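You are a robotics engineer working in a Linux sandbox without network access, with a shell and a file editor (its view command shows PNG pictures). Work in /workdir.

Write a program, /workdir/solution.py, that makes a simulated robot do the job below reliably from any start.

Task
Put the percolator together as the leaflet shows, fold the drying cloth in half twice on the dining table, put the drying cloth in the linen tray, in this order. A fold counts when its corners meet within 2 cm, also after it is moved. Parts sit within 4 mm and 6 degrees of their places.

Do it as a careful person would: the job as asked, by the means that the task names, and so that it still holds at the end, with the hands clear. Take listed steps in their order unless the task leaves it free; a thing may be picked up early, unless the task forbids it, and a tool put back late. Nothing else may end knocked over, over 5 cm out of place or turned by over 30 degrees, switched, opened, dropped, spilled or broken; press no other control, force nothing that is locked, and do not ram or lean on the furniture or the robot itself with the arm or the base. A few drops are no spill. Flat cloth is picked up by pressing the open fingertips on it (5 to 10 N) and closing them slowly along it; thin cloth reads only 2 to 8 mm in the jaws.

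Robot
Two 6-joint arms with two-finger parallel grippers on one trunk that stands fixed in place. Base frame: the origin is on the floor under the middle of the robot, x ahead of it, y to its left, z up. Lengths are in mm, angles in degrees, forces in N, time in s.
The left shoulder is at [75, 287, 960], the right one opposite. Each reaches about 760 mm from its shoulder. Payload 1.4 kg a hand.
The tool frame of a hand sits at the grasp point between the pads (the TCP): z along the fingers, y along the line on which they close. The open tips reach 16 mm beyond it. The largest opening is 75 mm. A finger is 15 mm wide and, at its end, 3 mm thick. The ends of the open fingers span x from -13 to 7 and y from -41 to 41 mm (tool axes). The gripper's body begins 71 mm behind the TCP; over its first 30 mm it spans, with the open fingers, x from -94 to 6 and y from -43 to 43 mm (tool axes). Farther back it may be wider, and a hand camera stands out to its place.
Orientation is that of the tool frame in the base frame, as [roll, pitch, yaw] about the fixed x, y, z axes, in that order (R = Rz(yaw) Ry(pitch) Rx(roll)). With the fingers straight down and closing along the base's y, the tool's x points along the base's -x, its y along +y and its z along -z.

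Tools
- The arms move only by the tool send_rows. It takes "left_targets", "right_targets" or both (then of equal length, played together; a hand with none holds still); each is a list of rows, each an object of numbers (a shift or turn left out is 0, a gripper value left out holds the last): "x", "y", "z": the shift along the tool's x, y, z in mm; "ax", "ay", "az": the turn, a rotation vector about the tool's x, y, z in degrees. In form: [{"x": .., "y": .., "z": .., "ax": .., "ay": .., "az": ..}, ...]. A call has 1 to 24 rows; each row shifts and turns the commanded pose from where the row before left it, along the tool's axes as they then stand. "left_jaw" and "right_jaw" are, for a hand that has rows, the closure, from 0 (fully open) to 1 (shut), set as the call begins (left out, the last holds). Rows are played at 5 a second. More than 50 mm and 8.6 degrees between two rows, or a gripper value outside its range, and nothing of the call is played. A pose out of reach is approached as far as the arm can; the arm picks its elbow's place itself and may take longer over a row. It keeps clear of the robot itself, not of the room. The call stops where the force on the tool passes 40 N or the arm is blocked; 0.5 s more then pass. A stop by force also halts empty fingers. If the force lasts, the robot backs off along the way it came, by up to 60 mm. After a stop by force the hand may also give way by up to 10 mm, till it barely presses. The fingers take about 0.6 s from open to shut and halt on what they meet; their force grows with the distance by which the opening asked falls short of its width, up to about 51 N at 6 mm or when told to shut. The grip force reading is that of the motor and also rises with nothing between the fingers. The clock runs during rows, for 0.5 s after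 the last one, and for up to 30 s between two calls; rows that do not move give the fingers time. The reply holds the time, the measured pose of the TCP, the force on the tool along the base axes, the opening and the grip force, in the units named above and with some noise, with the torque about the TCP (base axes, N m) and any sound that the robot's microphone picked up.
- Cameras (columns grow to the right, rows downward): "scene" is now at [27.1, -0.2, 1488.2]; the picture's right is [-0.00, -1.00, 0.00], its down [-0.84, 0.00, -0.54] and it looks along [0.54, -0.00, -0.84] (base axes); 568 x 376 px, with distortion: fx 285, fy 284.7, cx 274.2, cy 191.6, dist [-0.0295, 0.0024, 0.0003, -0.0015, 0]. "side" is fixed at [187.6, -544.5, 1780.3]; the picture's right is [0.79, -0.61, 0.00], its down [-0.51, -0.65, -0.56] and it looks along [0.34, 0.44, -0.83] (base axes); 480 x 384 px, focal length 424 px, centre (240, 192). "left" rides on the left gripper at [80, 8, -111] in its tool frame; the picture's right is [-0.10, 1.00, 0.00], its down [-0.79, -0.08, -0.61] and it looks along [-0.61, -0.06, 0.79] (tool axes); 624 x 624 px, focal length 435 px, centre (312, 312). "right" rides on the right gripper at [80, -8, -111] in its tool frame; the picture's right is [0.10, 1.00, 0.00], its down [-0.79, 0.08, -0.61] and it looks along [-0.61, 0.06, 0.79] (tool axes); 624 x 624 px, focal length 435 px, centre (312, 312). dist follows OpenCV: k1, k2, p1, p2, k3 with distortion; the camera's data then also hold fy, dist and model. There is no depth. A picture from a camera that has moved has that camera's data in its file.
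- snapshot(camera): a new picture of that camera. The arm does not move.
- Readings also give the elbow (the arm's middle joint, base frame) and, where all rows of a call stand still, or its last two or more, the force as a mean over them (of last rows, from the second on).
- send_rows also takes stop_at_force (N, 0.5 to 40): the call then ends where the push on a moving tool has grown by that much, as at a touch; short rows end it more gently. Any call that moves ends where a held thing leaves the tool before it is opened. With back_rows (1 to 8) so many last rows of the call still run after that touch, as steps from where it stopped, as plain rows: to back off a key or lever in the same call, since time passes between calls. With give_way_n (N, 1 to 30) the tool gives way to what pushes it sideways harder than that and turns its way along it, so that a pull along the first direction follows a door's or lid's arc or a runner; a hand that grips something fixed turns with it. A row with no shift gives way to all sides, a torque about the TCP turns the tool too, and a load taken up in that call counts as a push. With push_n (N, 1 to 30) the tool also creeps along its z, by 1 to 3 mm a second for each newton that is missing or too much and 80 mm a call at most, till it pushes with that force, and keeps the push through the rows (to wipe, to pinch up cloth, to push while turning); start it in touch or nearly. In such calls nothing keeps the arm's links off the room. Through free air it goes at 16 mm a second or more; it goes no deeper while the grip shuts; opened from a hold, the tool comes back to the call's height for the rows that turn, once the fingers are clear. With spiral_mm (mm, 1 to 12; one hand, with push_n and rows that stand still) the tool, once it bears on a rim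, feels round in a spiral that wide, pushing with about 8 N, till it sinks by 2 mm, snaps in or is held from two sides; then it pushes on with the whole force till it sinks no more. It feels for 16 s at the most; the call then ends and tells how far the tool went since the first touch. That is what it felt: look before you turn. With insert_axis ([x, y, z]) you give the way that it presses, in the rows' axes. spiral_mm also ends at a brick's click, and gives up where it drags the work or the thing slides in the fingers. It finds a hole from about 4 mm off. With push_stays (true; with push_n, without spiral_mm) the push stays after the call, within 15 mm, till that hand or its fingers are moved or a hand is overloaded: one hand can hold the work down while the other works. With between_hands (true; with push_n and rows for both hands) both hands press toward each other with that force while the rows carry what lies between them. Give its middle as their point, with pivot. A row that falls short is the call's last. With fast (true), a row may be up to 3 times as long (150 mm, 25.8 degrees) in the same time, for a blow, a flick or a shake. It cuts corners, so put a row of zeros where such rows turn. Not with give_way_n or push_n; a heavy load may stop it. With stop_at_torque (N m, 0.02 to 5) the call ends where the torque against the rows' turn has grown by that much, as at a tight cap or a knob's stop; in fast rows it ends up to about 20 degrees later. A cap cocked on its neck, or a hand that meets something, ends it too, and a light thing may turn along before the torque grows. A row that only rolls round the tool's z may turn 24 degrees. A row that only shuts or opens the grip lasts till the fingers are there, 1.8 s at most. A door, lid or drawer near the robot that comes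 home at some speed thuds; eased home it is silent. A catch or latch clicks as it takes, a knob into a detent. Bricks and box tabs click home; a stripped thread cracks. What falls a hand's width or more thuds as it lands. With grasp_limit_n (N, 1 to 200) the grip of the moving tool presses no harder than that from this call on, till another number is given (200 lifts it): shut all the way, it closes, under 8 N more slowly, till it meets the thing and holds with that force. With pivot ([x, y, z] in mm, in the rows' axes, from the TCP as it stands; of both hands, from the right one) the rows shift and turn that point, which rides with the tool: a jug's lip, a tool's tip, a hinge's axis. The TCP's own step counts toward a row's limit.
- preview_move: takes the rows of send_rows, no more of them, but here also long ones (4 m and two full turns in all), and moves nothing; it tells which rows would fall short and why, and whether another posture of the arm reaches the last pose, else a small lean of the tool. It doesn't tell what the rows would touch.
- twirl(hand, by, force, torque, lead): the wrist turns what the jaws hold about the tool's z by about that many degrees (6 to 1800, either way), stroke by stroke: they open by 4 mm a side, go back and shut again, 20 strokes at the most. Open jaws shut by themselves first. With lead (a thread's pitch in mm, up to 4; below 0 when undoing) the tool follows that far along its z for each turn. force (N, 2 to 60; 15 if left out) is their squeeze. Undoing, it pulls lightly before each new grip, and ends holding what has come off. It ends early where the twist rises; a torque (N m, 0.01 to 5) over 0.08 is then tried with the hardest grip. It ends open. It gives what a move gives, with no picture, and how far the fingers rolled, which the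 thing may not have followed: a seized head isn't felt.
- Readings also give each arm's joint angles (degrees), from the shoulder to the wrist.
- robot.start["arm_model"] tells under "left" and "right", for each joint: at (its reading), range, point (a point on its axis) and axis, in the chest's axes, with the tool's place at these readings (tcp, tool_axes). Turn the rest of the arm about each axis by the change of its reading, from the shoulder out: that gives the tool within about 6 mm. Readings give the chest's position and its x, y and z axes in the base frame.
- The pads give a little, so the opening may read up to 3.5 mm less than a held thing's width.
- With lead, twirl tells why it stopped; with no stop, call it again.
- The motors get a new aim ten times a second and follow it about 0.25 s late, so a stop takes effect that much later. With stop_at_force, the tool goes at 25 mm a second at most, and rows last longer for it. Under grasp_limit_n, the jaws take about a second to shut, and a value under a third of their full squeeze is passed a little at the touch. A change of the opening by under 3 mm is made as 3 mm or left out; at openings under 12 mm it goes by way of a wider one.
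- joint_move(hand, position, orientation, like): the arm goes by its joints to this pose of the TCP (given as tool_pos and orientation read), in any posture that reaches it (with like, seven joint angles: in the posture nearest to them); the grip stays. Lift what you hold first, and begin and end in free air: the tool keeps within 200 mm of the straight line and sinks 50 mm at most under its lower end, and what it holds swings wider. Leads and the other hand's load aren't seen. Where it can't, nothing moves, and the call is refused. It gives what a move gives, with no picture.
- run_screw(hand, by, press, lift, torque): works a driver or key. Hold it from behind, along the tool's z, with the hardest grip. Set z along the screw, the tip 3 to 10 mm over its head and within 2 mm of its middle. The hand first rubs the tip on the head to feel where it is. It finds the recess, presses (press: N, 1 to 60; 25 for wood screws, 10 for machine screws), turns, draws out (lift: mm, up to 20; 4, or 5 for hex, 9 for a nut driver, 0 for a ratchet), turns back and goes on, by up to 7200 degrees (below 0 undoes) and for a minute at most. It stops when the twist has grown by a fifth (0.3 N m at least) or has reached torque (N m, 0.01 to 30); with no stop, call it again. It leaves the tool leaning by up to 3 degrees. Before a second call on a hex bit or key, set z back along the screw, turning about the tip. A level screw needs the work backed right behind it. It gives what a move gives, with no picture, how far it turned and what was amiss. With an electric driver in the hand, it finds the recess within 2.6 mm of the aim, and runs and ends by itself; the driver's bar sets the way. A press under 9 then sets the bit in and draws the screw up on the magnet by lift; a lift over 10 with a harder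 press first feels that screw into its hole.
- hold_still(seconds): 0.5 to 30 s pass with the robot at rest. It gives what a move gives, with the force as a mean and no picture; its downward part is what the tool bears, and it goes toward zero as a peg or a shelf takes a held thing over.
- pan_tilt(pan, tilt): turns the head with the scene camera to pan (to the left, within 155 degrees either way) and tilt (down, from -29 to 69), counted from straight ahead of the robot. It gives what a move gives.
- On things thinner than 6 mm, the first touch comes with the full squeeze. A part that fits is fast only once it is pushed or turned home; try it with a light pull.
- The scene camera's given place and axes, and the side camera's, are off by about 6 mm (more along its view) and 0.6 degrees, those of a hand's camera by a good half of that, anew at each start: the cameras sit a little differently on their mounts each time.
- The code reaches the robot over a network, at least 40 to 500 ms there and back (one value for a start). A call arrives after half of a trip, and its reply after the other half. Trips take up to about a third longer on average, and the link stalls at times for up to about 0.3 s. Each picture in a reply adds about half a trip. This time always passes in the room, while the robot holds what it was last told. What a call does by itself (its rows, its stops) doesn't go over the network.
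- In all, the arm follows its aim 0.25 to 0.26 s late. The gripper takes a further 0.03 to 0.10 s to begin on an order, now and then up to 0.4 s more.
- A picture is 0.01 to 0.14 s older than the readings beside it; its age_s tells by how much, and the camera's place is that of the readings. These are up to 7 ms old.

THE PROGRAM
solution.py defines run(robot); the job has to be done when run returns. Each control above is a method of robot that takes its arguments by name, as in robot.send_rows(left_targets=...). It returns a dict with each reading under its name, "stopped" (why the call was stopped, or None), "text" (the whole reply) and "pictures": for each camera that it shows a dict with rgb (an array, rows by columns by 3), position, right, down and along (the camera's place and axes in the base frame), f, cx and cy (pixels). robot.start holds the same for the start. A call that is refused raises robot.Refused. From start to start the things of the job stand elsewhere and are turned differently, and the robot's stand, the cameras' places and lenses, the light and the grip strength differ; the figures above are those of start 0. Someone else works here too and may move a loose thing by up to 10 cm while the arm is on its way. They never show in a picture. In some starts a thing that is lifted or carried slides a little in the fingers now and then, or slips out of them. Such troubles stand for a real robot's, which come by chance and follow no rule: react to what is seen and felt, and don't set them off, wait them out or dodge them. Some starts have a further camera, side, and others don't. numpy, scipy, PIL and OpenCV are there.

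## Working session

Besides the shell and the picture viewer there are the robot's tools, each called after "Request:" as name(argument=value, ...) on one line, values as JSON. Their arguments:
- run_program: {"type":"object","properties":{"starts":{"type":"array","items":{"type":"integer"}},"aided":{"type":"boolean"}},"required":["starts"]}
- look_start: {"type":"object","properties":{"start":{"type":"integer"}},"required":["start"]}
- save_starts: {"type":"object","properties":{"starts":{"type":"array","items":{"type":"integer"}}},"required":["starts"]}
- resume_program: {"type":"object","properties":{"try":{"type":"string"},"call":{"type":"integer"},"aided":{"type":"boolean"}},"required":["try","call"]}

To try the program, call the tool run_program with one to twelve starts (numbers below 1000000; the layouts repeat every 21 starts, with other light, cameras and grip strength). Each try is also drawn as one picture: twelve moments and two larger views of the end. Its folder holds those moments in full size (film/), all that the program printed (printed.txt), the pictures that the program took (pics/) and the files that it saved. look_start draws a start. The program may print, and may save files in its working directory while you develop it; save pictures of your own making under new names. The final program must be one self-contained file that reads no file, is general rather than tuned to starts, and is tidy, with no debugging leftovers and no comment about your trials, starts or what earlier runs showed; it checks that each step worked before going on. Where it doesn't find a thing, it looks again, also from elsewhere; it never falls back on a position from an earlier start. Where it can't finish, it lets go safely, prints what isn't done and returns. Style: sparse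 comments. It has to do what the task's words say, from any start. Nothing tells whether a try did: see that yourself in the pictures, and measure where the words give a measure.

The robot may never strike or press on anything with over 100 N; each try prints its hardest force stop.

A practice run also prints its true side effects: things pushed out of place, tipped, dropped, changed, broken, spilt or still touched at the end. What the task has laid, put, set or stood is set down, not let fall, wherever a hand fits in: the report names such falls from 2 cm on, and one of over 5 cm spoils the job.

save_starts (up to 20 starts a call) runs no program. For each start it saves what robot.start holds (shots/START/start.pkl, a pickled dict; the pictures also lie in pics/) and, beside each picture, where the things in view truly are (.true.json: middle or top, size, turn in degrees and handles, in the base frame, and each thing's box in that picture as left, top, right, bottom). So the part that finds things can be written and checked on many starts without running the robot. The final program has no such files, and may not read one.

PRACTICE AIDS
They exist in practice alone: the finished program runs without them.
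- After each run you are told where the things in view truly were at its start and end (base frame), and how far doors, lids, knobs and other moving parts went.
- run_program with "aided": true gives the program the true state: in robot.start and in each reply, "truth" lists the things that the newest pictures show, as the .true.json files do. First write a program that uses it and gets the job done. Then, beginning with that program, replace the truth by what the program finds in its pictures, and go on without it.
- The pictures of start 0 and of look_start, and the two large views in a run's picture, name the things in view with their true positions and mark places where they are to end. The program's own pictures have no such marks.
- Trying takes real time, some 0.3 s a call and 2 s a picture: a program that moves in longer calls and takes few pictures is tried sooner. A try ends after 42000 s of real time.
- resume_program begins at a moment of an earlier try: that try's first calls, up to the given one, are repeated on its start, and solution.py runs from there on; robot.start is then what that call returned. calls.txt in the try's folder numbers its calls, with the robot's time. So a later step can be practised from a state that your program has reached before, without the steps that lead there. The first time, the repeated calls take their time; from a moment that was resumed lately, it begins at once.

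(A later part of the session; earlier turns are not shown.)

```bash
cd /workdir; cat dev/src/b_vision.py
```

```text
class Shape:
    """A body of revolution: its section (radius, height), the corners that show as rims, the sides as outlines."""

    GRAIN = 4

    def __init__(self, section, rims, sides):
        self.section, self.rims, self.sides = np.array(section, float), rims, sides
        self.radius, self.height = self.section.max(0)
        solid = np.zeros((int(self.height + 20) * self.GRAIN, int(self.radius + 10) * self.GRAIN), np.uint8)
        cv2.fillPoly(solid, [np.int32((self.section + [0, 10]) * self.GRAIN * 16)], 1, shift=4)
        self.field = np.float32(distance_transform_edt(1 - solid) - distance_transform_edt(solid)) / self.GRAIN

    def distance(self, points):
        r, z = np.hypot(points[..., 0], points[..., 1]), points[..., 2] + 10
        column = np.minimum(r * self.GRAIN + 0.5, self.field.shape[1] - 1).astype(int)
        row = np.clip(z * self.GRAIN + 0.5, 0, len(self.field) - 1).astype(int)
        return self.field[row, column] + np.maximum(np.hypot(r - column / self.GRAIN, z - row / self.GRAIN) - 0.2, 0)

    def marks(self):
        """Points on the body, with sign 1, and on the table before and beside it, with sign -1."""
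        outline = polyline(self.section, 0.5)
        weights, turns = np.cumsum(outline[:, 0]), level(np.arange(48) * 137.5)
        r, z = outline[np.searchsorted(weights, (np.arange(48) + 0.5) / 48 * weights[-1])].T
        body, ring = 0.85 * r[:, None] * turns + z[:, None] * UP, (1.15 * self.radius + 6) * level(np.linspace(65, 295, 16))
        return np.vstack([body, ring]), np.r_[np.ones(48), -np.ones(16)]

    def edges(self, eye, step):
        """Points and tangents of the edges for a camera at eye."""
        reach, toward = np.hypot(eye[0], eye[1]) + 1e-6, np.arctan2(eye[1], eye[0])
        slopes, found = np.diff(self.section, axis=0), []
        for k in self.rims:
            r, z = self.section[abs(k)]
            angles = np.linspace(0, 2 * np.pi, max(12, int(2 * np.pi * r / step)), endpoint=False)
            if k < 0:
                lit = [dz * (reach * np.cos(angles - toward) - r) - dr * (eye[2] - z) for dr, dz in slopes[-k - 1:-k + 1]]
                angles = angles[lit[0] * lit[1] < 0]
            found += [(r, z, a, 0, 0, 1) for a in angles]
        for k in self.sides:
            (r, z), (dr, dz) = self.section[k], slopes[k]
            graze, count = (r + dr / dz * (eye[2] - z)) / reach, max(1, int(np.hypot(dr, dz) / step))
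            if abs(graze) < 1:
                found += [(r + t * dr, z + t * dz, toward + side * np.arccos(graze), dr, dz, 0)
                          for t in (np.arange(count) + 0.5) / count for side in (-1, 1)]
        r, z, a, dr, dz, da = np.array(found).T
        c, s = np.cos(a), np.sin(a)
        return np.c_[r * c, r * s, z], unit(np.c_[dr * c - da * s, dr * s + da * c, dz])

    def hides(self, points, eye):
        rays, middle, size = unit(eye - points), UP * self.height / 2, np.hypot(self.radius, self.height / 2)
        along = ((middle - points) * rays).sum(1)
        near = (norm(points + along[:, None] * rays - middle) < size) & (along > -size) & (along < norm(eye - points))
        steps = np.maximum(along[near, None] + np.arange(-size, size, 1.2), 0.9)
        near[near] = (self.distance(points[near, None] + steps[..., None] * rays[near, None]) < -0.3).any(1)
        return near


SHAPES = {
    "pot": Shape([(0, 0), (47.1, 0), (47.1, 114.8), (44, 114.8), (44, 4), (0, 4)], [1, 2, 3], [1]),
    "stem": Shape([(0, 0), (41.3, 0), (41.6, 2.8), (4.9, 11.5), (4.9, 46), (10.8, 46), (11, 50.3), (4.95, 50.4), (5.05, 127.3),
                   (3.55, 130.7), (0, 130.7)], [1, 2, 5, 6, 9], [2, 3, 5, 7, 8]),
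    "spring": Shape([(7, 0), (8.3, 0.4), (8.45, 1), (8.45, 17.4), (7.9, 18.4), (6.9, 19.1), (6.35, 18.6), (6, 17.6), (5.7, 1.3),
                     (7, 0)], [-1, -2, -3, -4, -5, -6, -7], [2]),
    "cup": Shape([(5.4, 0), (29.1, 0), (29.1, 40), (26, 40), (26, 3), (8.7, 3), (8.7, 38), (5.4, 38), (5.4, 0)], [1, 2, 3, 6, 7], [1]),
    "plate": Shape([(5.35, 0), (29.4, 0), (29.5, 3.15), (11, 3.1), (11, 14.05), (5.35, 14.05), (5.35, 0)], [1, 2, 3, 4, 5], [3]),
    "lid": Shape([(39, 0), (42.2, 0), (42.2, 6.5), (47.2, 6.1), (48, 9.85), (14.37, 32.55), (14.55, 45.95), (10.1, 45.95),
                  (10, 33), (0, 33), (0, 30), (12, 30), (39, 11)], [1, -3, 4, 5, 6, 7], [1, 4, 5]),
    "knob": Shape([(0, 0), (9, 0), (9.85, 1.1), (9.85, 8.3), (14.2, 8.5), (14.8, 11.5), (13.97, 21.8), (9.75, 28.3), (0, 29.5)],
                  [-1, -2, -4, -5, -6, -7], [1, 2, 4, 5, 6]),
}


# Mean and spread of each thing's colour, as View.tints counts it.
TINTS = {
    "table": [(0, 0, -0.1), (0.1, 0.13, 0.45)],
    "pot": [(0.27, 0.32, -0.9), (0.16, 0.13, 0.6)],
    "stem": [(0.13, 0.15, -0.3), (0.08, 0.08, 0.6)],
    "spring": [(-0.36, -0.36, -0.85), (0.16, 0.2, 0.45)],
    "cup": [(0.11, 0.12, -1.2), (0.12, 0.12, 0.5)],
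    "plate": [(-0.15, -0.62, -0.4), (0.13, 0.25, 0.6)],
    "lid": [(0.36, 0.4, -0.7), (0.18, 0.15, 0.5)],
    "knob": [(-0.37, -0.54, -0.35), (0.13, 0.22, 0.4)],
}


class Part:
    """One part of the percolator: standing on the table, riding in a hand or seated on another part."""

    def __init__(self, name, belief):
        self.name, self.belief, self.shape = name, belief, SHAPES[name]
        self.carrier, self.hold, self.frame, self.pivot = None, None, EYE, 0.0
        self.known = self.sure = False
        belief.reset(name, 0, np.ones(5))

    @property
    def seated(self):
        return isinstance(self.carrier, Part)

    def put(self, place, spread, carrier=None):
        """Its place counts in the room, or from the foot of the part that carries it."""
        self.carrier, self.frame, self.pivot, self.known = carrier, EYE, 0.0, True
        self.belief.reset(self.name, np.r_[place, 0, 0], [spread, spread, 0.1] + [(0.25 if carrier else 0.03) * DEG] * 2)

    def attach(self, arm):
        """From here on its place counts from the TCP, in upright axes with y along the jaws' travel."""
        (p, R), (tool_p, tool_R) = self.pose(), arm.pose()
        ahead = unit(np.cross(tool_R[:, 1], R[:, 2]))
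        axis = R[:, 2] if self.name == "knob" else np.cross(ahead, tool_R[:, 1])
        self.carrier, self.frame = arm, tool_R.T @ np.c_[ahead, np.cross(axis, ahead), axis]
        self.pivot, self.hold = (tool_p - p) @ axis, np.r_[(p - tool_p) @ ahead, 0, 0, 0, 0]
        self.belief.reset(self.name, self.hold, np.zeros(5))

    def anchor(self):
        p, R = self.carrier.pose() if self.carrier else (np.zeros(3), EYE)
        return p + R @ self.frame @ self.belief[self.name][:3], R @ self.frame

    def pose(self):
        p, R = self.anchor()
        R = R @ rot(np.r_[self.belief[self.name][3:], 0])
        return p - self.pivot * R[:, 2], R

    def at(self, height=0.0):
        p, R = self.pose()
        return p + height * R[:, 2]

    def twist(self):
        own = self.belief.place(self.name, twists(*self.anchor())[:, :5])
        return own + self.carrier.twist() if self.carrier else own

    def edges(self, eye, step):
        return self.shape.edges(eye, step)

    def hides(self, points, eye):
        p, R = self.pose()
        return self.shape.hides((points - p) @ R, (eye - p) @ R)


class Flat:
    """A thing that lies flat on the table."""

    def __init__(self, name, belief):
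        self.name, self.belief, self.known = name, belief, False
        belief.reset(name, 0, np.ones(3))

    def put(self, place, yaw, spread):
        self.known = True
        self.belief.reset(self.name, [*place[:2], yaw * DEG], [spread, spread, spread / 250])

    def pose(self):
        x, y, yaw = self.belief[self.name]
        return np.array([x, y, TABLE]), rot(UP * yaw)

    def at(self, *offset):
        p, R = self.pose()
        return p + R @ offset

    def twist(self):
        return self.belief.place(self.name, twists(self.pose()[0], EYE)[:, [0, 1, 5]])


class Cloth(Flat):
    """The drying cloth as it lies open. Its stripes run along its y; they and its ends are a little wavy."""

    HALF = np.array([140.5, 201.5])
    STRIPES = np.clip(38.5 * np.arange(8)[:, None] - [152.1, 130.6], -138.7, None)
    WAVE = np.arange(-200, 201, 40), [-2.5, 0, 2.6, 2.4, 2.2, 5.6, 9.1, 7.3, 2.5, 0.6, 3.2]
    BOW = STRIPES.mean(1), [-0.5, 2.3, 7.3, 10.3, 8.6, 6.5, 6, 4.5]

    def borders(self, stripes):
        """Points and tangents round these bands, clockwise."""
        points = []
        for (near, far), ends in itertools.product(stripes, (-1, 1)):
            side, end = far if ends > 0 else near, ends * self.HALF[1]
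            points += [(side, y, 0, -ends, 0) for y in np.arange(-180, 191, 10)]
            points += [(x, end + np.interp(x, *self.BOW), ends, 0, 0) for x in np.arange(near + 5, far - 4, 3)]
        x, y, *tangents = np.array(points).T
        return np.c_[x + np.interp(y + 0.156 * x, *self.WAVE), y, 1 + 0 * x], np.array(tangents).T

    def edges(self, eye, step):
        return self.borders(self.bands)

    def fit(self, view, covers):
        """Fit the outline to a picture, then the stripes. Gives the share of their edges that are in place."""
        teal, hull, prior = view.teal(), np.zeros(view.size[::-1], np.uint8), self.belief.save()
        pixels = np.argwhere(teal)[:, ::-1]
        pixels = pixels[(np.abs((view.cast(pixels) - self.pose()[0]) @ self.pose()[1])[:, :2] < self.HALF + 60).all(1)]
        if len(pixels) < 500:
            return 0.0
        cv2.fillPoly(hull, [cv2.convexHull(np.int32(pixels))], 1)
        whole = [self.STRIPES.ravel()[[0, -1]]]
        for mask, self.bands, errors in ((hull, whole, (12, 8, 5, 4)), (teal, self.STRIPES, (3, 2, 1.2, 1.2))):
            field = np.float32(distance_transform_edt(1 - mask) - distance_transform_edt(mask))
            field -= 0.5 * np.sign(field) + 1.0
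            for error in errors:
                outline = Outline(view, self, covers)
                if len(outline.points) < 16:
                    break
                pixels, normals, motion, twist = outline.projected()
                moves = np.einsum("nk,nkt->nt", normals, motion)
                scale = norm(moves[:, :3])
                offsets = sample(field, pixels[None])[0] / scale
                weights = np.sqrt(min(1, 30 / len(pixels)) / (error ** 2 + offsets ** 2))
                self.belief.update(prior, moves * (weights / scale)[:, None] @ twist, offsets * weights)
        match = np.mean(np.abs(offsets) < 2.5) if len(outline.points) >= 16 else 0.0
        if match < MATCH:
            self.belief.restore(prior)
        return match


class Tray(Flat):
    """The linen tray; its x runs along its length."""

    HALF, WALL, FLOOR, HEIGHT = np.array([135.0, 105.0]), 8.0, 7.0, 30.0

    def ring(self, beyond, height, step):
        x, y = self.HALF + beyond
        return polyline([(x, y, height), (-x, y, height), (-x, -y, height), (x, -y, height), (x, y, height)], step)

    def marks(self):
        rim, outside = self.ring(-self.WALL / 2, self.HEIGHT, 30), self.ring(16, self.HEIGHT / 2, 30)
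        return np.vstack([rim, outside]), np.r_[np.ones(len(rim)), -np.ones(len(outside))]

    def edges(self, eye, step):
        points, tangents = [], []
        for axis, sign in itertools.product((0, 1), (-1, 1)):
            out, along, half = sign * EYE[axis], EYE[1 - axis], self.HALF[axis]
            lines = [(half, self.HEIGHT), (half - self.WALL, self.HEIGHT),
                     (half, 0) if eye @ out > half else (half - self.WALL, self.FLOOR)]
            for (reach, height), t in itertools.product(lines, np.arange(20, self.HALF[1 - axis] - 20, 3 * step)):
                points += [reach * out + height * UP + side * t * along for side in (-1, 1)]
                tangents += [along, along]
        return np.array(points), np.array(tangents)


class Leaflet:
    """The board that leans at the back of the table, given by the middle of its foot."""

    HALF, LENGTH, SLOPE = 210.0, 305.0, np.array([0.515, 0, 0.857])

    def __init__(self, foot, yaw):
        self.foot, self.R = foot, rot(UP * yaw * DEG)

    @classmethod
    def marks(cls):
        """Points on its nine drawings, with sign 1, and between them, with sign -1."""
        cells = [(across, up) for across in range(-3, 4) for up in range(1, 7) if (across, up) != (2, 6)]
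        return (np.array([65 * across * EYE[1] + 44 * up * cls.SLOPE for across, up in cells]),
                np.array([1.0 if across % 2 == 0 and up % 2 else -1.0 for across, up in cells]))

    def hides(self, points, eye):
        axes = self.R @ np.c_[self.SLOPE, EYE[1], np.cross(EYE[1], self.SLOPE)]
        points, eye = (points - self.foot) @ axes, (eye - self.foot) @ axes
        share = eye[2] / np.minimum(eye[2] - points[:, 2:], -1e-3)
        hit = eye + share * (points - eye)
        return (share[:, 0] < 1) & (np.abs(hit[:, 1]) < self.HALF + 5) & (hit[:, 0] < self.LENGTH + 10)

    def distance(self, points):
        x, y, z = np.moveaxis((points - self.foot) @ self.R, -1, 0)
        board = np.max([self.SLOPE[0] * z - self.SLOPE[2] * x, -x, z - self.LENGTH * self.SLOPE[2], 0 * x], 0)
        return np.minimum(np.hypot(board, np.maximum(np.abs(y) - self.HALF, 0)) - 5, 200 - x)


class Fingers:
    """The fingers as a camera sees them; y counts outward from a finger's inner face."""

    LINES = [
        (1, [(5.37, 2.32, 16), (5.2, 5.01, 1.75), (5.49, 7.26, -12.1), (5.59, 15.14, -31.31), (5.63, 24.36, -53.47)]),
        (1, [(4.52, -0.07, 15.33), (-4.97, -0.1, 15.29)]),
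        (1, [(-6.53, -0.09, 14.44), (-13.73, -0.08, 6.82), (-19.43, -0.02, 0.46), (-28.02, 0.44, -9.86),
             (-39.26, 1.16, -22.54), (-49.12, 0.83, -39.35)]),
        (-1, [(5.45, 2.66, 16), (5.35, 5.24, 2.3), (5.51, 7.76, -12.33), (5.57, 14.37, -28.24), (5.57, 22.08, -46.59)]),
        (-1, [(4.47, 0.28, 15.17), (-5.03, 0.26, 15.15)]),
        (-1, [(-6.02, 0.2, 14.03), (-13.03, 0.23, 6.59), (-18.71, 0.31, 0.54), (-26.8, 0.77, -9.66)]),
    ]
    DEPTHS = [-70, -57, -45, -31, -22, -12, 0, 14, 16]
    THICKNESS = [26, 26, 21, 15, 11.5, 7.5, 5.3, 2.9, 2.6]
    FAR_SIDE = [-94, -94, -62, -45, -39, -30, -19.5, -6.5, -5]

    def __init__(self, arm):
        self.arm, self.name = arm, "fingers"
        self.pose, self.twist = arm.pose, arm.twist

    def edges(self, eye, step):
        points, tangents = [], []
        for side, line in self.LINES:
            line = (np.array(line) + [0, self.arm.width / 2, 0]) * [1, side * self.arm.mirror, 1]
            for a, b in zip(line, line[1:]):
                count = int(norm(b - a) / 1.5)
                points += [a + (b - a) * (k + 0.5) / count for k in range(count)]
                tangents += [b - a] * count
        return np.array(points), unit(np.array(tangents))

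    def hides(self, points, eye):
        p, R = self.pose()
        points, eye = (points - p) @ R, (eye - p) @ R
        z = np.arange(17.0, -63, -1.5)
        share = (z - eye[2]) / np.maximum(points[:, 2:] - eye[2], 1e-3)
        x, y = (eye[k] + share * (points[:, k:k + 1] - eye[k]) for k in (0, 1))
        y = np.abs(y) - self.arm.width / 2
        inside = ((y > -0.4) & (y < np.interp(z, self.DEPTHS, self.THICKNESS) + 1.5) & (x < 6.5)
                  & (x > np.interp(z, self.DEPTHS, self.FAR_SIDE) - 1.5) & (share < 1))
        return inside.any(1) | (x[:, -1] < 9)


class View:
    """One picture, with its camera's pose as it is believed to be."""

    def __init__(self, picture, name, belief, arm=None):
        self.name, self.belief, self.arm = name, belief, arm
        self.f, self.centre = picture["f"], np.array([picture["cx"], picture["cy"]]) - 0.5
        self.given, self.rgb = picture_pose(picture), np.asarray(picture["rgb"], np.uint8)
        if "dist" in picture:
            lens = np.array([[self.f, 0, self.centre[0]], [0, picture.get("fy", self.f), self.centre[1]], [0, 0, 1]])
            ideal = np.array([[self.f, 0, self.centre[0]], [0, self.f, self.centre[1]], [0, 0, 1]])
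            maps = cv2.initUndistortRectifyMap(lens, np.array(picture["dist"], float), EYE, ideal,
                                               self.rgb.shape[1::-1], cv2.CV_32FC1)
            self.rgb = cv2.remap(self.rgb, *maps, cv2.INTER_CUBIC, borderMode=cv2.BORDER_REPLICATE)
        self.size = np.array(self.rgb.shape[1::-1])
        self.image = cv2.GaussianBlur(np.sqrt(self.rgb.astype(np.float32) + 8) * 16, (0, 0), 0.7)
        self.maps = {}
        if arm:
            arm.R = self.given[1] @ arm.mount[1].T
            arm.p = self.given[0] - arm.R @ arm.mount[0]
            belief.reset(arm.side + " play", 0, arm.PLAY)
        elif name not in belief.index:
            belief.reset(name, 0, [5, 5, 8] + [0.6 * DEG] * 3)

    def pose(self):
        if self.arm:
            (p, R), error = self.arm.pose(), self.belief[self.name + " mount"]
            return p + R @ (self.arm.mount[0] + error[:3]), R @ rot(error[3:]) @ self.arm.mount[1]
        (p, R), error = self.given, self.belief[self.name]
        return p + R @ error[:3], R @ rot(error[3:])

    def twist(self):
        if self.arm:
            own = twists(self.pose()[0], self.arm.pose()[1])
            return self.arm.twist() + self.belief.place(self.name + " mount", own)
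        return self.belief.place(self.name, twists(*self.pose()))

    def project(self, points):
        p, R = self.pose()
        seen = (points - p) @ R
        return seen[..., :2] / np.maximum(seen[..., 2:], 1) * self.f + self.centre

    def cast(self, pixels, height=TABLE):
        """Where the rays through these pixels meet a level plane."""
        p, R = self.pose()
        rays = (np.asarray(pixels) - self.centre) / self.f @ R[:, :2].T + R[:, 2]
        return p + rays * (height - p[2]) / np.minimum(rays[..., 2:], -1e-3)

    def shows(self, pixels, margin=5):
        return ((pixels > margin) & (pixels < self.size - 1 - margin)).all(-1)

    def motion(self, points):
        """How the pixels of these points move per unit of twist: n x 2 x 6."""
        p, R = self.pose()
        seen = (points - p) @ R
        depth = np.maximum(seen[:, 2], 1)[:, None, None]
        shift = (R.T[:2] - seen[:, :2, None] / depth * R[:, 2]) * self.f / depth
        return np.concatenate([shift, np.cross(points[:, None], shift)], -1)

    def free(self):
        """1 for the pixels that the camera's own hand leaves free."""
        if "free" not in self.maps:
            pixels = grid(*(np.arange(4.0, size, 8) for size in self.size))
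            hidden = np.zeros(pixels.shape[:2], bool)
            if self.arm:
                hidden = Fingers(self.arm).hides(self.cast(pixels.reshape(-1, 2)), self.pose()[0]).reshape(hidden.shape)
            self.maps["free"] = cv2.resize(cv2.erode(np.float32(~hidden.T), None), tuple(map(int, self.size)))
        return self.maps["free"]

    def tints(self):
        """Logs of green to red, of blue to green and of the brightness, less those of the table top."""
        if "tints" not in self.maps:
            r, g, b = np.log(cv2.GaussianBlur(self.rgb.astype(np.float32) + 8, (0, 0), 0.7)).transpose(2, 0, 1)
            tints, wood = np.dstack([g - r, b - g, (r + g + b) / 3]), np.array([-0.04, -0.08, 5.1])
            pixels = self.project(grid(np.arange(290, 660, 8), np.arange(-380, 560, 8), [TABLE]).reshape(1, -1, 3))
            seen = sample(tints, pixels)[self.shows(pixels) & (sample(self.free(), pixels) > 0.9)]
            seen = seen[(np.abs(seen - wood) < [0.2, 0.25, 0.8]).all(1)]
            self.maps["tints"] = tints - np.float32(np.median(np.vstack([seen, [wood] * 20]), 0))
        return self.maps["tints"]

    def likeness(self, name):
        """How much each pixel has this thing's colour, from 0 to 1."""
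        tint, spread = np.float32(TINTS[name])
        return np.exp(-0.5 * np.square((self.tints() - tint) / spread).sum(2))

    def teal(self):
        tints = self.tints()
        return cv2.morphologyEx(np.uint8((tints[..., 0] > 0.42) & (tints[..., 1] < 0.5 * tints[..., 0] + 0.05)), cv2.MORPH_OPEN, np.ones((2, 2)))

    def cloth(self, height=TABLE + 2):
        """The points of the cloth's dark stripes, taken to lie at this height."""
        return self.cast(np.argwhere(self.teal())[:, ::-1], height)

    def match(self, tone, marks, places, yaws, floor):
        """For each place and yaw: how well a tone picture follows the signs of the marks, from -1 to 1."""
        points, signs = marks
        pixels = self.project(places[:, None] + points @ rot(np.multiply.outer(yaws * DEG, UP)).swapaxes(-1, -2))
        values, weights = sample(np.dstack([tone, self.free()]), pixels).transpose(2, 0, 1)
        weights = weights * self.shows(pixels, 1)
        shares = [weights[:, signs == sign].mean(1) + 1e-6 for sign in (1, -1)]
        high, low = ((values * weights)[:, signs == sign].mean(1) / share for sign, share in zip((1, -1), shares))
        scatter = (np.square(values - np.where(signs > 0, high[:, None], low[:, None])) * weights).mean(1)
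        contrast = (high - low) / np.sqrt((high - low) ** 2 + 4 * scatter + floor ** 2)
        return contrast * np.clip(2 * np.minimum(*shares) - 0.4, 0, 1)

    def directions(self, blur):
        """Edge strength by doubled angle, as two channels."""
        if blur not in self.maps:
            smooth = cv2.GaussianBlur(self.image, (0, 0), min(0.6 * blur, 1.3))
            gx, gy = cv2.Sobel(smooth, -1, 1, 0) / 8, cv2.Sobel(smooth, -1, 0, 1) / 8
            xx, xy, yy = (gx * gx).mean(2), (gx * gy).mean(2), (gy * gy).mean(2)
            field = np.dstack([xx - yy, 2 * xy]) / (xx + yy + 9)[..., None]
            self.maps[blur] = cv2.GaussianBlur(field, (0, 0), 0.6 * blur) if blur > 1.5 else field
        return self.maps[blur]

    def nearest_edges(self, pixels, normals, reach):
        """Offsets along the normals to the best edge within reach, and the edges' strength from 0 to 1."""
        steps = np.arange(-reach - 1.5, reach + 1.6, 0.5)
        line = pixels[:, None] + steps[:, None] * normals[:, None]
        sideways = normals[:, None, ::-1] * [-1.2, 1.2]
        profile = sum(sample(self.image, line + k * sideways, cv2.INTER_CUBIC) for k in (-1, 0, 1)) / 3
        slope = np.sqrt(np.square(profile[:, 2:] - profile[:, :-2]).mean(2))
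        middle = slope[:, 1:-1]
        merit = ((middle > slope[:, :-2]) & (middle >= slope[:, 2:])) * middle / (middle + 8)
        best, rows = (merit * np.exp(-0.5 * (steps[2:-2] / (0.6 * reach)) ** 2)).argmax(1), np.arange(len(pixels))
        a, b, c = (slope[rows, best + k] for k in range(3))
        offsets = steps[best + 2] + np.clip(0.25 * (a - c) / np.minimum(a - 2 * b + c, -1e-6), -0.5, 0.5)
        return offsets, (merit[rows, best] > 0) * np.clip((b - 2) / 8, 0, 1)


def sample(image, pixels, how=cv2.INTER_LINEAR):
    return cv2.remap(image, pixels.astype(np.float32), None, how, borderMode=cv2.BORDER_REPLICATE)


class Outline:
    """The edges of one body that a view should show."""

    def __init__(self, view, body, covers):
        self.view, self.body = view, body
        (p, R), eye = body.pose(), view.pose()[0]
        points, tangents = body.edges((eye - p) @ R, max(norm(eye - p) - 40, 60) * 3.2 / view.f)
        world = points @ R.T + p
        seen = view.shows(view.project(world)) & ((world - eye) @ view.pose()[1][:, 2] > 25)
        for cover in covers:
            seen[seen] = ~cover.hides(world[seen], eye)
        self.points, self.tangents = points[seen], tangents[seen]

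    def projected(self):
        p, R = self.body.pose()
        world = self.points @ R.T + p
        pixels = self.view.project(world)
        along = unit(self.view.project(world + 0.1 * self.tangents @ R.T) - pixels)
        return pixels, along[:, ::-1] * [-1, 1], self.view.motion(world), self.body.twist() - self.view.twist()

    def lock(self, belief):
        """Search all poses that the belief allows, from coarse to fine, and move its mean to the best."""
        pixels, normals, motion, twist = self.projected()
        pick = slice(None, None, 1 + len(pixels) // 130)
        pixels, normals, motion = pixels[pick], normals[pick], motion[pick].reshape(-1, 6)
        values, vectors = np.linalg.eigh(belief.cov)
        root = vectors * np.sqrt(np.maximum(values, 0))
        u, s, vt = np.linalg.svd(motion @ twist @ root, full_matrices=False)
        modes, spread = (u * s)[:, :6].T.reshape(6, -1, 2), s[:6] / np.sqrt(len(pixels))
        doubled = np.c_[normals[:, 0] ** 2 - normals[:, 1] ** 2, 2 * normals.prod(1)]
        blurs = [b for b in (24, 12, 6, 3, 1.5) if np.prod(1 + 2 * np.floor(3.5 * spread / b + 0.3)) < 15000] or [24]
        best, spans = np.zeros((1, 6)), np.floor(3.5 * spread / blurs[-1] + 0.3)
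        for blur in [b for b in (24, 12, 6, 3, 1.5) if b <= blurs[-1]]:
            grid = itertools.product(*(np.arange(-n, n + 1) * blur / (s + 1e-9) for n, s in zip(spans, spread)))
            tries = (best[:, None] + np.array(list(grid))).reshape(-1, 6)[:32000]
            field = sample(self.view.directions(blur), pixels + np.tensordot(tries, modes, 1))
            merit = np.einsum("tnk,nk->t", field, doubled) / len(pixels) * np.exp(-0.015 * np.square(tries).sum(1))
            best, spans = tries[np.argsort(-merit)[:20]], 1.0 * (spread > blur / 6)
        belief.mean = belief.mean + root @ vt[:6].T @ best[0]

    def measure(self, reach):
        """Rows and misses for the filter, and the share of the edges that lie where they should."""
        pixels, normals, motion, twist = self.projected()
        offsets, strength = self.view.nearest_edges(pixels, normals, reach)
        weights = strength / np.sqrt(1 + (offsets / (0.25 * reach)) ** 2)
        weights *= np.sqrt(min(1, 30 / (np.square(weights).sum() + 1e-9))) / 0.35
        moves = np.einsum("nk,nkt->nt", normals, motion) * weights[:, None]
        table = np.c_[moves @ twist, offsets * weights]
        # A body may look a little thicker or thinner than it is, which must not be taken for depth.
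        swell = 0.2 * (moves[:, :3] * (unit(self.points * [1, 1, 0]) @ self.body.pose()[1].T)).sum(1)
        table -= (1 - 1 / np.sqrt(1 + swell @ swell)) * np.outer(unit(swell), unit(swell) @ table)
        return table[:, :-1], table[:, -1], np.mean(np.minimum(1, 3 * strength) * (np.abs(offsets) < 0.9))


def refine(belief, prior, outlines, reaches):
    for reach in reaches:
        rows, misses, shares = zip(*(outline.measure(reach) for outline in outlines))
        belief.update(prior, np.vstack(rows), np.hstack(misses))
    return shares


def track(view, bodies, covers, lock=True):
    """Fit these bodies to the picture and learn from it. Gives each body's match: None where it is out of sight."""
    belief, matches, found = view.belief, {}, []
    first = belief.save()
    for body in bodies:
        prior, outline = belief.save(), Outline(view, body, covers)
        matches[body.name] = None
        if len(outline.points) >= 16 and lock:
            outline.lock(belief)
            outline = Outline(view, body, covers)
        if len(outline.points) >= 16:
            matches[body.name] = refine(belief, prior, [outline], (4, 3, 2, 2))[0]
        if (matches[body.name] or 0) > MATCH:
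            found.append(outline)
        else:
            belief.restore(prior)
    if len(found) > 1:
        refine(belief, first, found, (2, 2))
    return matches
```

```bash
cd /workdir; cat dev/src/c_room.py dev/src/d_drive.py
```

```text
def box_distance(points, middle, half, yaw=0.0):
    beyond = np.abs((points - middle) @ rot(UP * yaw * DEG)) - half
    return norm(np.maximum(beyond, 0)) + np.minimum(beyond.max(-1), 0)


def hand_balls(arm, width):
    """Balls (x, y, z, radius) that outline a hand in its tool frame."""
    balls = []
    for z, side in itertools.product(np.r_[16:-50:-4, -57, -63, -69], (-1, 1)):
        thick, far = (np.interp(z, Fingers.DEPTHS, v) for v in (Fingers.THICKNESS, Fingers.FAR_SIDE))
        corners = [(5.4, thick), (far, 0), (far, thick)] + [(5.4, 0), (far / 3, thick), (far / 1.5, thick)] * int(z % 12 == 4 or z < -50)
        balls += [(x, side * (width / 2 + y), z, 0) for x, y in corners]
    balls += [(x, y, -76, 10) for x in (-86, -65, -44, -23, -2) for y in (-36, -12, 12, 36)]
    balls += [(x, y, -102, 16) for x in (-80, -44, -8) for y in (-30, 30)]
    balls += [(-44, 0, -125, 36), (-44, 0, -165, 36), (5, 0, -130, 13), (30, 0, -130, 13), (55, 0, -130, 13)]
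    return np.array(balls + [(87, -9 * arm.mirror, -123, 20)])


class Room:
    """What stands about, for keeping the arms clear of it."""

    def __init__(self, belief):
        self.parts = {name: Part(name, belief) for name in SHAPES}
        self.arms = {}
        self.pot_yaw, self.leaflet, self.tray = 0.0, None, Tray("tray", belief)

    def standing(self):
        return [part for part in self.parts.values() if part.known and not isinstance(part.carrier, Arm)]

    def distance(self, points, skip=()):
        """From these points to the nearest thing other than the table."""
        gaps = [box_distance(points, [0, 0, 600], [162, 470, 268])]
        for part in self.standing():
            if part not in skip:
                p, R = part.pose()
                gaps.append(part.shape.distance((points - p) @ R))
        if self.parts["pot"].known:
            x, y, z = np.moveaxis((points - self.parts["pot"].at()) @ rot(UP * self.pot_yaw * DEG), -1, 0)
            wings = np.hypot(np.maximum(np.abs(x) - 85, 0), np.maximum(np.abs(z - 68) - 39, 0))
            gaps.append(np.hypot(np.hypot(wings, np.maximum(52 - np.abs(x), 0)), y) - 8)
        if self.leaflet:
            gaps.append(self.leaflet.distance(points))
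        if self.tray.known and self.tray not in skip:
            p, R = self.tray.pose()
            gaps.append(box_distance(points, p, np.r_[Tray.HALF, Tray.HEIGHT], heading(R[:, 0])))
        return np.min(gaps, 0)

    def balls(self, arm, q, width=None, load=True):
        """Centres and radii of the balls that outline an arm and its load, for a batch of joint angles."""
        p, R, axes, joints = arm.true_chain(q)
        balls = hand_balls(arm, arm.width if width is None else width)
        if load and arm.load:
            (tool_p, tool_R), (load_p, load_R) = arm.pose(), arm.load.pose()
            skin = np.array([r * level(yaw) + z * UP for r, z in arm.load.shape.section if z == 0 or r > 20
                             for yaw in range(0, 360, 45)])
            balls = np.vstack([balls, np.c_[(skin @ load_R.T + load_p - tool_p) @ tool_R, np.zeros(len(skin))]])
        links = np.concatenate([joints[..., 3:5, :], joints[..., 4:5, :] - 25 * axes[..., 4:5, :] * arm.mirror,
                                (joints[..., 2:3, :] + 2 * joints[..., 3:4, :]) / 3], -2)
        centres = np.concatenate([balls[:, :3] @ R.swapaxes(-1, -2) + p[..., None, :], links], -2)
        return centres, np.r_[balls[:, 3], 45, 38, 38, 42]

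    def clearance(self, arm, q, width=None, skip=(), load=True, table=0.0):
        """Least gap between an arm and all else; the fingers' gap to the table counts as greater by `table`."""
        centres, radii = self.balls(arm, q, width, load)
        gaps = np.minimum(self.distance(centres, skip), centres[..., 2] - TABLE + table * (radii == 0)) - radii
        gaps = np.minimum(gaps, norm((centres - arm.base)[..., :2]) - radii - 32 + np.maximum(centres[..., 2] - 1050, 0))
        other = self.arms["left" if arm.side == "right" else "right"]
        theirs, their_radii = self.balls(other, other.q)
        big, their_big = radii > 15, their_radii > 15
        apart = norm(centres[..., big, None, :] - theirs[their_big]) - radii[big, None] - their_radii[their_big]
        return np.minimum(gaps.min(-1), apart.min((-1, -2)) - 25)

    def route(self, arm, goal, margin=20.0):
        """Joint angles from here to the goal, by way of raised poses where the direct way is not clear."""
        ends, stops = np.array([arm.q, goal]), []
        for q in ends:
            p, R = arm.true_chain(q)[:2]
            inward = unit((arm.base - p) * [1, 1, 0])
            shifts = [up * UP + back * inward for up in (30, 70, 120, 180, 250) for back in (0, 50, 120)]
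            stops.append([q] + list(arm.solve(p + np.array(shifts), R, lever=25)[0]))
        allowed = np.minimum(self.clearance(arm, ends) - 0.5, margin)
        tips, known = arm.true_chain(ends)[0], {}

        def leg(a, b):
            if (a, b) not in known:
                first, last = stops[a[0]][a[1]], stops[b[0]][b[1]]
                qs = np.linspace(first, last, int(np.abs(last - first).max() / 0.03) + 2)
                away = norm(arm.true_chain(qs)[0][:, None] - tips)
                wanted = np.minimum((allowed + 0.25 * np.maximum(away - 25, 0)).min(1), margin)
                known[a, b] = (self.clearance(arm, qs) - wanted).min(), qs
            return known[a, b]

        places = [arm.true_chain(np.array(qs))[0] for qs in stops]
        ways = sorted(itertools.product(range(len(stops[0])), repeat=2), key=lambda w: norm(
            np.diff([tips[0], places[0][w[0]], places[1][w[1]], tips[1]], axis=0)).sum())
        best = -np.inf, None
        for i, j in ways:
            legs, worst = [((0, 0), (0, i)), ((1, j), (1, 0)), ((0, i), (1, j))], np.inf
            for a, b in legs:
                worst = min(worst, leg(a, b)[0]) if worst > best[0] else worst
            if worst > best[0]:
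                best = worst, np.vstack([leg(*legs[k])[1] for k in (0, 2, 1)])
            if worst >= 0:
                break
        LOG("route", i, j, round(best[0], 1), allowed)  #D
        if best[0] < -0.8 * margin:
            raise Trouble(f"no clear way for the {arm.side} arm")
        return best[1]


def between(start, goal, step, turn=7.5, count=1):
    """Poses along the straight way to the goal, at most a step and a turn apart."""
    swing = rotvec(goal[1] @ start[1].T)
    count = max(count, int(max(norm(goal[0] - start[0]) / step, norm(swing) / DEG / turn)) + 1)
    return [(start[0] + (goal[0] - start[0]) * k / count, rot(swing * k / count) @ start[1]) for k in range(1, count + 1)]


class Driver:
    """Moves the arms in true coordinates and takes the pictures."""

    def __init__(self, robot):
        self.robot, self.belief = robot, Belief()
        self.room = Room(self.belief)
        self.room.arms = self.arms = {side: Arm(side, robot.start, self.belief) for side in ("left", "right")}
        self.left, self.right, self.parts = self.arms["left"], self.arms["right"], self.room.parts
        self.cloth = Cloth("cloth", self.belief)
        self.fingers = {side: Fingers(arm) for side, arm in self.arms.items()}

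    def take(self, reply, moved=()):
        cut_short = reply["stopped"] or "short" in reply["text"]
        for arm in self.arms.values():
            arm.read(reply)
            if cut_short and arm in moved:
                arm.aim = arm.p, arm.R
        self.reply = reply; _LOG[2] += 1  #D
        if "short" in reply["text"]: LOG("SHORT", " | ".join(l for l in reply["text"].splitlines() if "short" in l)[:600])  #D
        if reply["stopped"]: LOG("STOP", reply["stopped"])  #D
        LOG("   t", reply["time"], *[(a.side[0], a.pose()[0].round(1), (a.p - a.aim[0]).round(1), a.force, a.width) for a in moved], level=2)  #D
        return reply["stopped"]

    def play(self, paths, rest=1, **options):
        """Send the arms through these poses, given as the readings count; says why they stopped, if they did."""
        count, rows = max(map(len, paths.values())) + rest, {}
        for arm, path in paths.items():
            path = [arm.aim] + list(path)
            path += path[-1:] * (count + 1 - len(path))
            rows[arm] = [(dict(zip(("x", "y", "z", "ax", "ay", "az"),
                                   map(float, np.r_[(b[0] - a[0]) @ a[1], rotvec(a[1].T @ b[1]) / DEG]))), b)
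                         for a, b in zip(path, path[1:])]
        for k in range(0, count, 24):
            for arm in rows:
                arm.aim = rows[arm][k:k + 24][-1][1]
            targets = {arm.side + "_targets": [row for row, _ in rows[arm][k:k + 24]] for arm in rows}
            stopped = self.take(self.robot.send_rows(**targets, **options), rows)
            if stopped:
                return stopped
        return None

    def glide(self, arm, p, R, step=30.0, **options):
        """Straight to a true pose."""
        return self.play({arm: between(arm.aim, arm.reading_for(p, R), step)}, **options)

    def nudge(self, arm, shift, turn=np.zeros(3), step=20.0, via=(), **options):
        """Shift the commanded pose, by way of points given from the end."""
        end, R, path = arm.aim[0] + shift, rot(turn) @ arm.aim[1], [arm.aim]
        for offset in [*via, 0]:
            path += between(path[-1], (end + offset, R), step)
        return self.play({arm: path[1:]}, **options)

    def settle(self, arm, p, R, within=1.0, tries=4):
        for _ in range(tries):
            now_p, now_R = arm.pose()
            turn = rotvec(R @ now_R.T)
            if norm(p - now_p) < within and norm(turn) < within * DEG or self.nudge(arm, p - now_p, turn):
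                return

    def travel(self, arm, p, R, lever=200.0):
        """To a true pose by a clear way."""
        qs = self.room.route(arm, arm.solve(p, R, lever)[0])
        poses, path, step = list(zip(*arm.chain(qs)[:2])), [arm.aim], 32 if arm.load else 45
        for pose, after in zip(poses, poses[1:] + [None]):
            if after is None or len(between(path[-1], after, step)) > 1:
                path += between(path[-1], pose, step + 3, 8.3)
        stopped = self.play({arm: path[1:]}, rest=2)
        if stopped:
            raise Trouble(f"the {arm.side} arm was stopped on its way: {stopped}")
        if norm(arm.aim[0] - arm.p) > 7 or norm(rotvec(arm.aim[1] @ arm.R.T)) > 2.5 * DEG:
            LOG("RESYNC", arm.aim[0] - arm.p, rotvec(arm.aim[1] @ arm.R.T) / DEG)  #D
            arm.aim = arm.p, arm.R

    def park(self, arm):
        p = np.array([190, -520 * arm.mirror, 1020.0])
        if norm(arm.pose()[0] - p) > 30:
            self.travel(arm, p, facing(-55 * arm.mirror, 5))

    def jaws(self, arm, width, rest=3, **options):
        return self.play({arm: []}, rest, **{arm.side + "_jaw": float(np.clip(1 - width / 75, 0, 1))}, **options)

    def view(self, camera):
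        reply = self.robot.snapshot(camera=camera)
        NOTE(reply); STATE(self, camera, reply["pictures"][camera])  #D
        return View(reply["pictures"][camera], camera, self.belief, self.arms.get(camera))

    def covers(self, view):
        things = [part for part in self.parts.values() if part.known] + [self.room.leaflet, self.fingers.get(view.name)]
        return [thing for thing in things if thing]

    def calibrate(self, arm):
        """Find how the hand's camera sits, from its own fingers."""
        for width in (75, 24, 48):
            self.jaws(arm, width, rest=5)
            view = self.view(arm.side)
            match = track(view, [self.fingers[arm.side]], [])
            LOG("calibrate", arm.side, match, self.belief[arm.side + " mount"])  #D
```

```bash
cd /workdir; cat dev/src/g_fold.py; cat dev/x33.py; cat dev/x24.py
```

```text
class Folder(Assembler):
    """Folds the cloth with both hands and lays it in the tray."""

    def reach(self, goals, step=22.0, **options):
        """Fingertips to their places, straight and in step; a hand leans where it must."""
        ends = {arm: arm.reading_for(*arm.stance(*goal)) for arm, goal in goals.items()}
        count = max(len(between(arm.aim, end, step)) for arm, end in ends.items())
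        return self.play({arm: between(arm.aim, end, step, count=count) for arm, end in ends.items()}, **options)

    def shift(self, arms, shift, step, **options):
        return self.play({arm: between(arm.aim, (arm.aim[0] + shift, arm.aim[1]), step) for arm in arms}, **options)

    def squeeze(self, arms, width, rest, **options):
        closures = {arm.side + "_jaw": float(1 - width / 75) for arm in arms}
        return self.play({arm: [] for arm in arms}, rest, **closures, **options)

    def find_cloth(self):
        for arm in self.arms.values():
            self.park(arm)
        self.scene = self.view("scene")
        self.find_furniture(self.scene)
        points = self.scene.cloth()
        points = points[norm(points - np.median(points, 0)) < 290]
        middle, size, yaw = cv2.minAreaRect(np.float32(points[:, :2]))
        self.cloth.put(middle, (yaw + 90 * (size[0] > size[1]) + 90) % 180 - 90, 8)
        match = self.cloth.fit(self.scene, self.covers(self.scene))
        LOG("cloth", middle, size, match, self.belief["cloth"])  #D

    def sight_cloth(self, arm):
        view = self.view(arm.side)
        match = self.cloth.fit(view, self.covers(view))
        LOG("  cloth", arm.side, match, self.belief["cloth"][:2], self.belief["cloth"][2] / DEG)  #D
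        SHOW(self, view, [self.cloth], {"cloth": match})  #D
        return view

    def pinch_stance(self, arm):
        """How far from the middle this hand pinches the cloth, and its tool axes there."""
        p, R = self.cloth.pose()
        spans, swings, leans = grid(np.arange(156, 105, -8), np.arange(-10, 11, 5), np.arange(-15, 16, 5)).reshape(-1, 3).T
        axes = facing(heading(R[:, 1]) + swings, leans)
        tips = p - arm.mirror * spans[:, None] * R[:, 1]
        q, miss = arm.solve(tips - 16 * axes[..., 2] + np.reshape([0, 20, 45], (3, 1, 1)) * UP, axes)
        gap = self.room.clearance(arm, q, 62, table=50).min(0)
        cost = 200 * (miss.max(0) > 0.5) + 5 * np.maximum(12 - gap, 0) + 0.3 * (156 - spans) + 0.8 * np.abs(swings) + 0.5 * np.abs(leans)
        k = cost.argmin()
        LOG("pinch", arm.side, spans[k], swings[k], leans[k], gap[k], cost[k])  #D
        return spans[k], axes[k]

    def pinch(self):
        """Both hands take up the cloth by its middle line."""
        hands, cloth = (self.left, self.right), self.cloth
        self.squeeze(hands, 62, 2)
        self.travel(self.left, *self.left.stance(cloth.at(40, 0, 200), facing(-20, 10)))
        self.sight_cloth(self.left)
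        stances = {}

        def goals(height):
            return {arm: (cloth.at(0, -arm.mirror * span, height), R) for arm, (span, R) in stances.items()}

        for arm in hands:
            stances[arm] = self.pinch_stance(arm)
            self.travel(arm, *arm.stance(*goals(130)[arm]))
            self.sight_cloth(arm)
        self.reach(goals(18), 15, rest=2)
        for arm in hands:
            self.sight_cloth(arm)
        for arm in hands:
            self.settle(arm, *arm.stance(*goals(18)[arm]))
        self.shift(hands, -34 * UP, 6, rest=2)
        LOG("pressed", *[(arm.tip() - goals(0)[arm][0], arm.force[2], "tilt", round(arm.pose()[1][2, 1] / DEG, 1)) for arm in hands])  #D
        for width in (41, 21):
            self.squeeze(hands, width, 2)
            PICS(self, ("closing", width), "left", "right")  #D
        self.squeeze(hands, 0, 6, grasp_limit_n=40)
        LOG("pinched", *[(arm.tip() - goals(0)[arm][0], arm.width) for arm in hands])  #D
        PICS(self, "pinched", "left", "right")  #D

    def fold_once(self):
        """Lift the cloth by its middle and lay it down toward the robot. The left hand keeps its hold."""
        hands = self.left, self.right
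        self.pinch()
        tips = {arm: arm.tip() * [1, 1, 0] + TABLE * UP for arm in hands}
        line = unit(tips[self.left] - tips[self.right])
        spans = {arm: (tips[arm] - self.cloth.at(0, 0, 0)) @ line for arm in hands}
        middle = tips[self.left] - spans[self.left] * line
        crease = np.array([max(345, self.room.leaflet.foot[0] - 300), middle[1] + 30, TABLE])
        for place, yaw in ((middle + 70 * UP, heading(line)), (middle + 140 * UP, heading(line)),
                           (crease + [170, 0, 140], 90), (crease + [100, 0, 105], 90), (crease + 9 * UP, 90)):
            self.reach({arm: (place + (spans[arm] - 3 * arm.mirror) * level(yaw), facing(yaw, 0)) for arm in hands}, 25)
            CORNERS(self, "fold1")  #D
        self.jaws(self.right, 19, rest=5)
        self.nudge(self.right, 50 * UP)

    def turn(self):
        """The left hand lifts its end of the strip and turns it over like a page."""
        hold = self.left.tip() * [1, 1, 0] + TABLE * UP
        for shift, yaw, pitch in (([10, 0, 100], 80, 0), ([40, 0, 175], 20, 0), ([70, -20, 180], -50, 0),
                                  ([85, -40, 175], -100, 0), ([85, -40, 183], -100, 20)):
            self.reach({self.left: (hold + shift, facing(yaw, pitch))}, 25)
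            CORNERS(self, "turn")  #D

    def clamp(self):
        """The right hand takes the two corners that hang from the left."""
        arm, R = self.right, facing(80, 63)
        place = self.hanging_corners() + 28 * level(80) + 17 * UP
        self.jaws(arm, 75)
        self.travel(arm, *arm.stance(place - 90 * level(80) + 10 * UP, R))
        PICS(self, "before clamp", "right", "left")  #D
        self.reach({arm: (place, R)}, 10)
        self.settle(arm, *arm.stance(place, R))
        PICS(self, "in clamp", "right", "left")  #D
        self.jaws(arm, 30, rest=2)
        self.jaws(arm, 0, rest=6, grasp_limit_n=40)
        PICS(self, "clamped", "right", "left")  #D

    def lay(self, corner, yaw):
        """Both hands lay their end of the strip on the other end."""
        left, right, axes = self.left, self.right, rot(UP * yaw * DEG)
        along, across = axes[:, 0], axes[:, 1]
        for l_place, pitch, roll, r_place, tip, turn in (
                ([188, 70, 178], 25, 10, [155, 15, 100], 15, 55), ([180, 85, 165], 30, 10, [150, 15, 105], 35, 0),
                ([165, 110, 135], 28, 35, [138, 15, 112], 35, 10), ([110, 115, 100], 28, 45, [82, 15, 88], 35, 20),
                ([65, 115, 50], 28, 45, [36, 15, 42], 35, 22), ([45, 115, 22], 28, 45, [16, 15, 14], 35, 22)):
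            self.reach({left: (corner + axes @ l_place, rot(-along * roll * DEG) @ facing(yaw - 180, pitch)),
                        right: (corner + axes @ r_place, rot((tip * across + turn * along) * DEG) @ facing(yaw - 22, 90, -90))}, 20)
            PICS(self, ("lay", *r_place), "left", "right")  #D
        self.jaws(left, 20, rest=5)
        self.nudge(left, 30 * UP + 15 * across, step=15)
        self.reach({left: (corner + axes @ [120, 50, 110], rot(-along * 10 * DEG) @ facing(yaw - 180, 20))})
        PICS(self, "left off", "left")  #D
        self.jaws(right, 12, rest=5)
        self.nudge(right, 3 * UP - 40 * level(yaw - 23), step=8)
        self.nudge(right, 80 * UP - 10 * along)

    def fold_again(self):
        self.travel(self.right, np.array([250, self.right.tip()[1] - 250, 1000.0]), facing(0, 10))
        PICS(self, "strip", "left")  #D
        self.turn()
        PICS(self, "turned", "left")  #D
        KEEP(self, "turned")  #D
        corner, yaw = self.lying_corners()
        self.clamp()
        self.lay(corner, yaw)
        self.travel(self.right, *self.right.stance(corner + [-90, -90, 180], facing(60, 35)))
        self.reach({self.left: (corner + rot(UP * yaw * DEG) @ [70, 70, 130], facing(yaw - 180, 5))})
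        PICS(self, "folded", "left")  #D
        KEEP(self, "folded")  #D


class Aided(Folder):
    def hanging_corners(self): return np.array(_T['cloth']['own_corners'],float)[2:].mean(0)
    def lying_corners(self): return np.array(_T['cloth']['own_corners'],float)[:2].mean(0)*[1,1,0]+TABLE*UP,85.
def fake(j):
    P=j.parts; P['lid'].put([0,0,108],1,P['pot']); P['knob'].put([0,0,37.4],1,P['lid'])
def run(robot):
    j=Aided(robot)
    try:
        j.survey(); fake(j); j.find_cloth(); CORNERS(j,'flat',False); KEEP(j,'flat')
        j.fold_once(); j.fold_again()
    except Trouble as e: print('GAVE UP',e); LOG('GAVE UP',e)
def pin(j,a,at,R,depth=8):
    j.jaws(a,0); goto(j,a,at+40*UP,R); to(j,a,at+20*UP,R,10); fine(j,a,at+20*UP,R); shift(j,a,-(20+depth)*UP,6,rest=2); LOG('STEP pin',(tip(a)-at).round(),a.force)
def run(robot):
    j=again(robot,'/workdir/runs/081_start2/quarter.pkl'); L,Rr=j.left,j.right; P=nextpar(); Y=87
    C=crel(robot,'start',Y-90); V=lambda x,y,z=0: np.array([x,y,750.+z]); T=V(417,411); tx=level(-9); a=level(Y); b=level(Y+90); p=P['p']; w=P['w']; h=Y-180; O=V(437,-18)
    E=V(415,179,0)+P['b']*b; j.jaws(L,w); goto(j,L,*rail(E+20*a+50*UP,h,p,-90,w))
    pin(j,Rr,O+P['pa']*a+P['pb']*b+4*UP,facing(60,35))
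    poses(j,L,[rail(E+20*a+8*UP,h,p,-90,w)],10); fine(j,L,*rail(E+20*a+8*UP,h,p,-90,w)); E=E-P['z']*UP
    poses(j,L,[rail(E+20*a,h,p,-90,w)],4); pics(j,'left')
    for d in (10,25,P['d']):
        poses(j,L,[rail(E-d*a,h,p,-90,w)],5); crel(robot,('in',*(tip(L)-rail(E-d*a,h,p,-90,w)[0]).round(),*L.force),Y-90); pics(j,'left')
    E=E-d*a
    for x in (32,24,16,8,0):
        poses(j,L,[rail(E-a*P['s']*(1-x/32)+P['rise']*UP*(1-x/32),h,p,-90,max(x,3))],rest=1 if x else 6,grasp_limit_n=40,**J(L,x))
    crel(robot,('held',L.width),Y-90); pics(j,'left'); t=tip(L); shift(j,Rr,60*UP-20*a,15);  crel(robot,'unpinned',Y-90); j.travel(Rr,np.array([250,-400,1000.]),facing(0,10))
    poses(j,L,[(t+80*UP-15*a,facing(h,45,-90)),(t+230*UP-90*a,facing(h,30,-90))]); crel(robot,'hang',Y-90)
    A=T+8*UP+95*tx; poses(j,L,[(A+230*UP,facing(-9,45,-90))]); crel(robot,'hang',81)
    for s,k in((10,170),(75,105),(185,12)): poses(j,L,[(A-s*tx+k*UP,facing(-9,35,-90))]); crel(robot,(s,k),81)
    j.jaws(L,20,rest=5); shift(j,L,30*UP-25*tx,15); shift(j,L,70*UP,15); poses(j,L,[lean(L,T+170*UP-20*tx,-9)]); pics(j,'left'); crel(robot,'RESULT',81)
```

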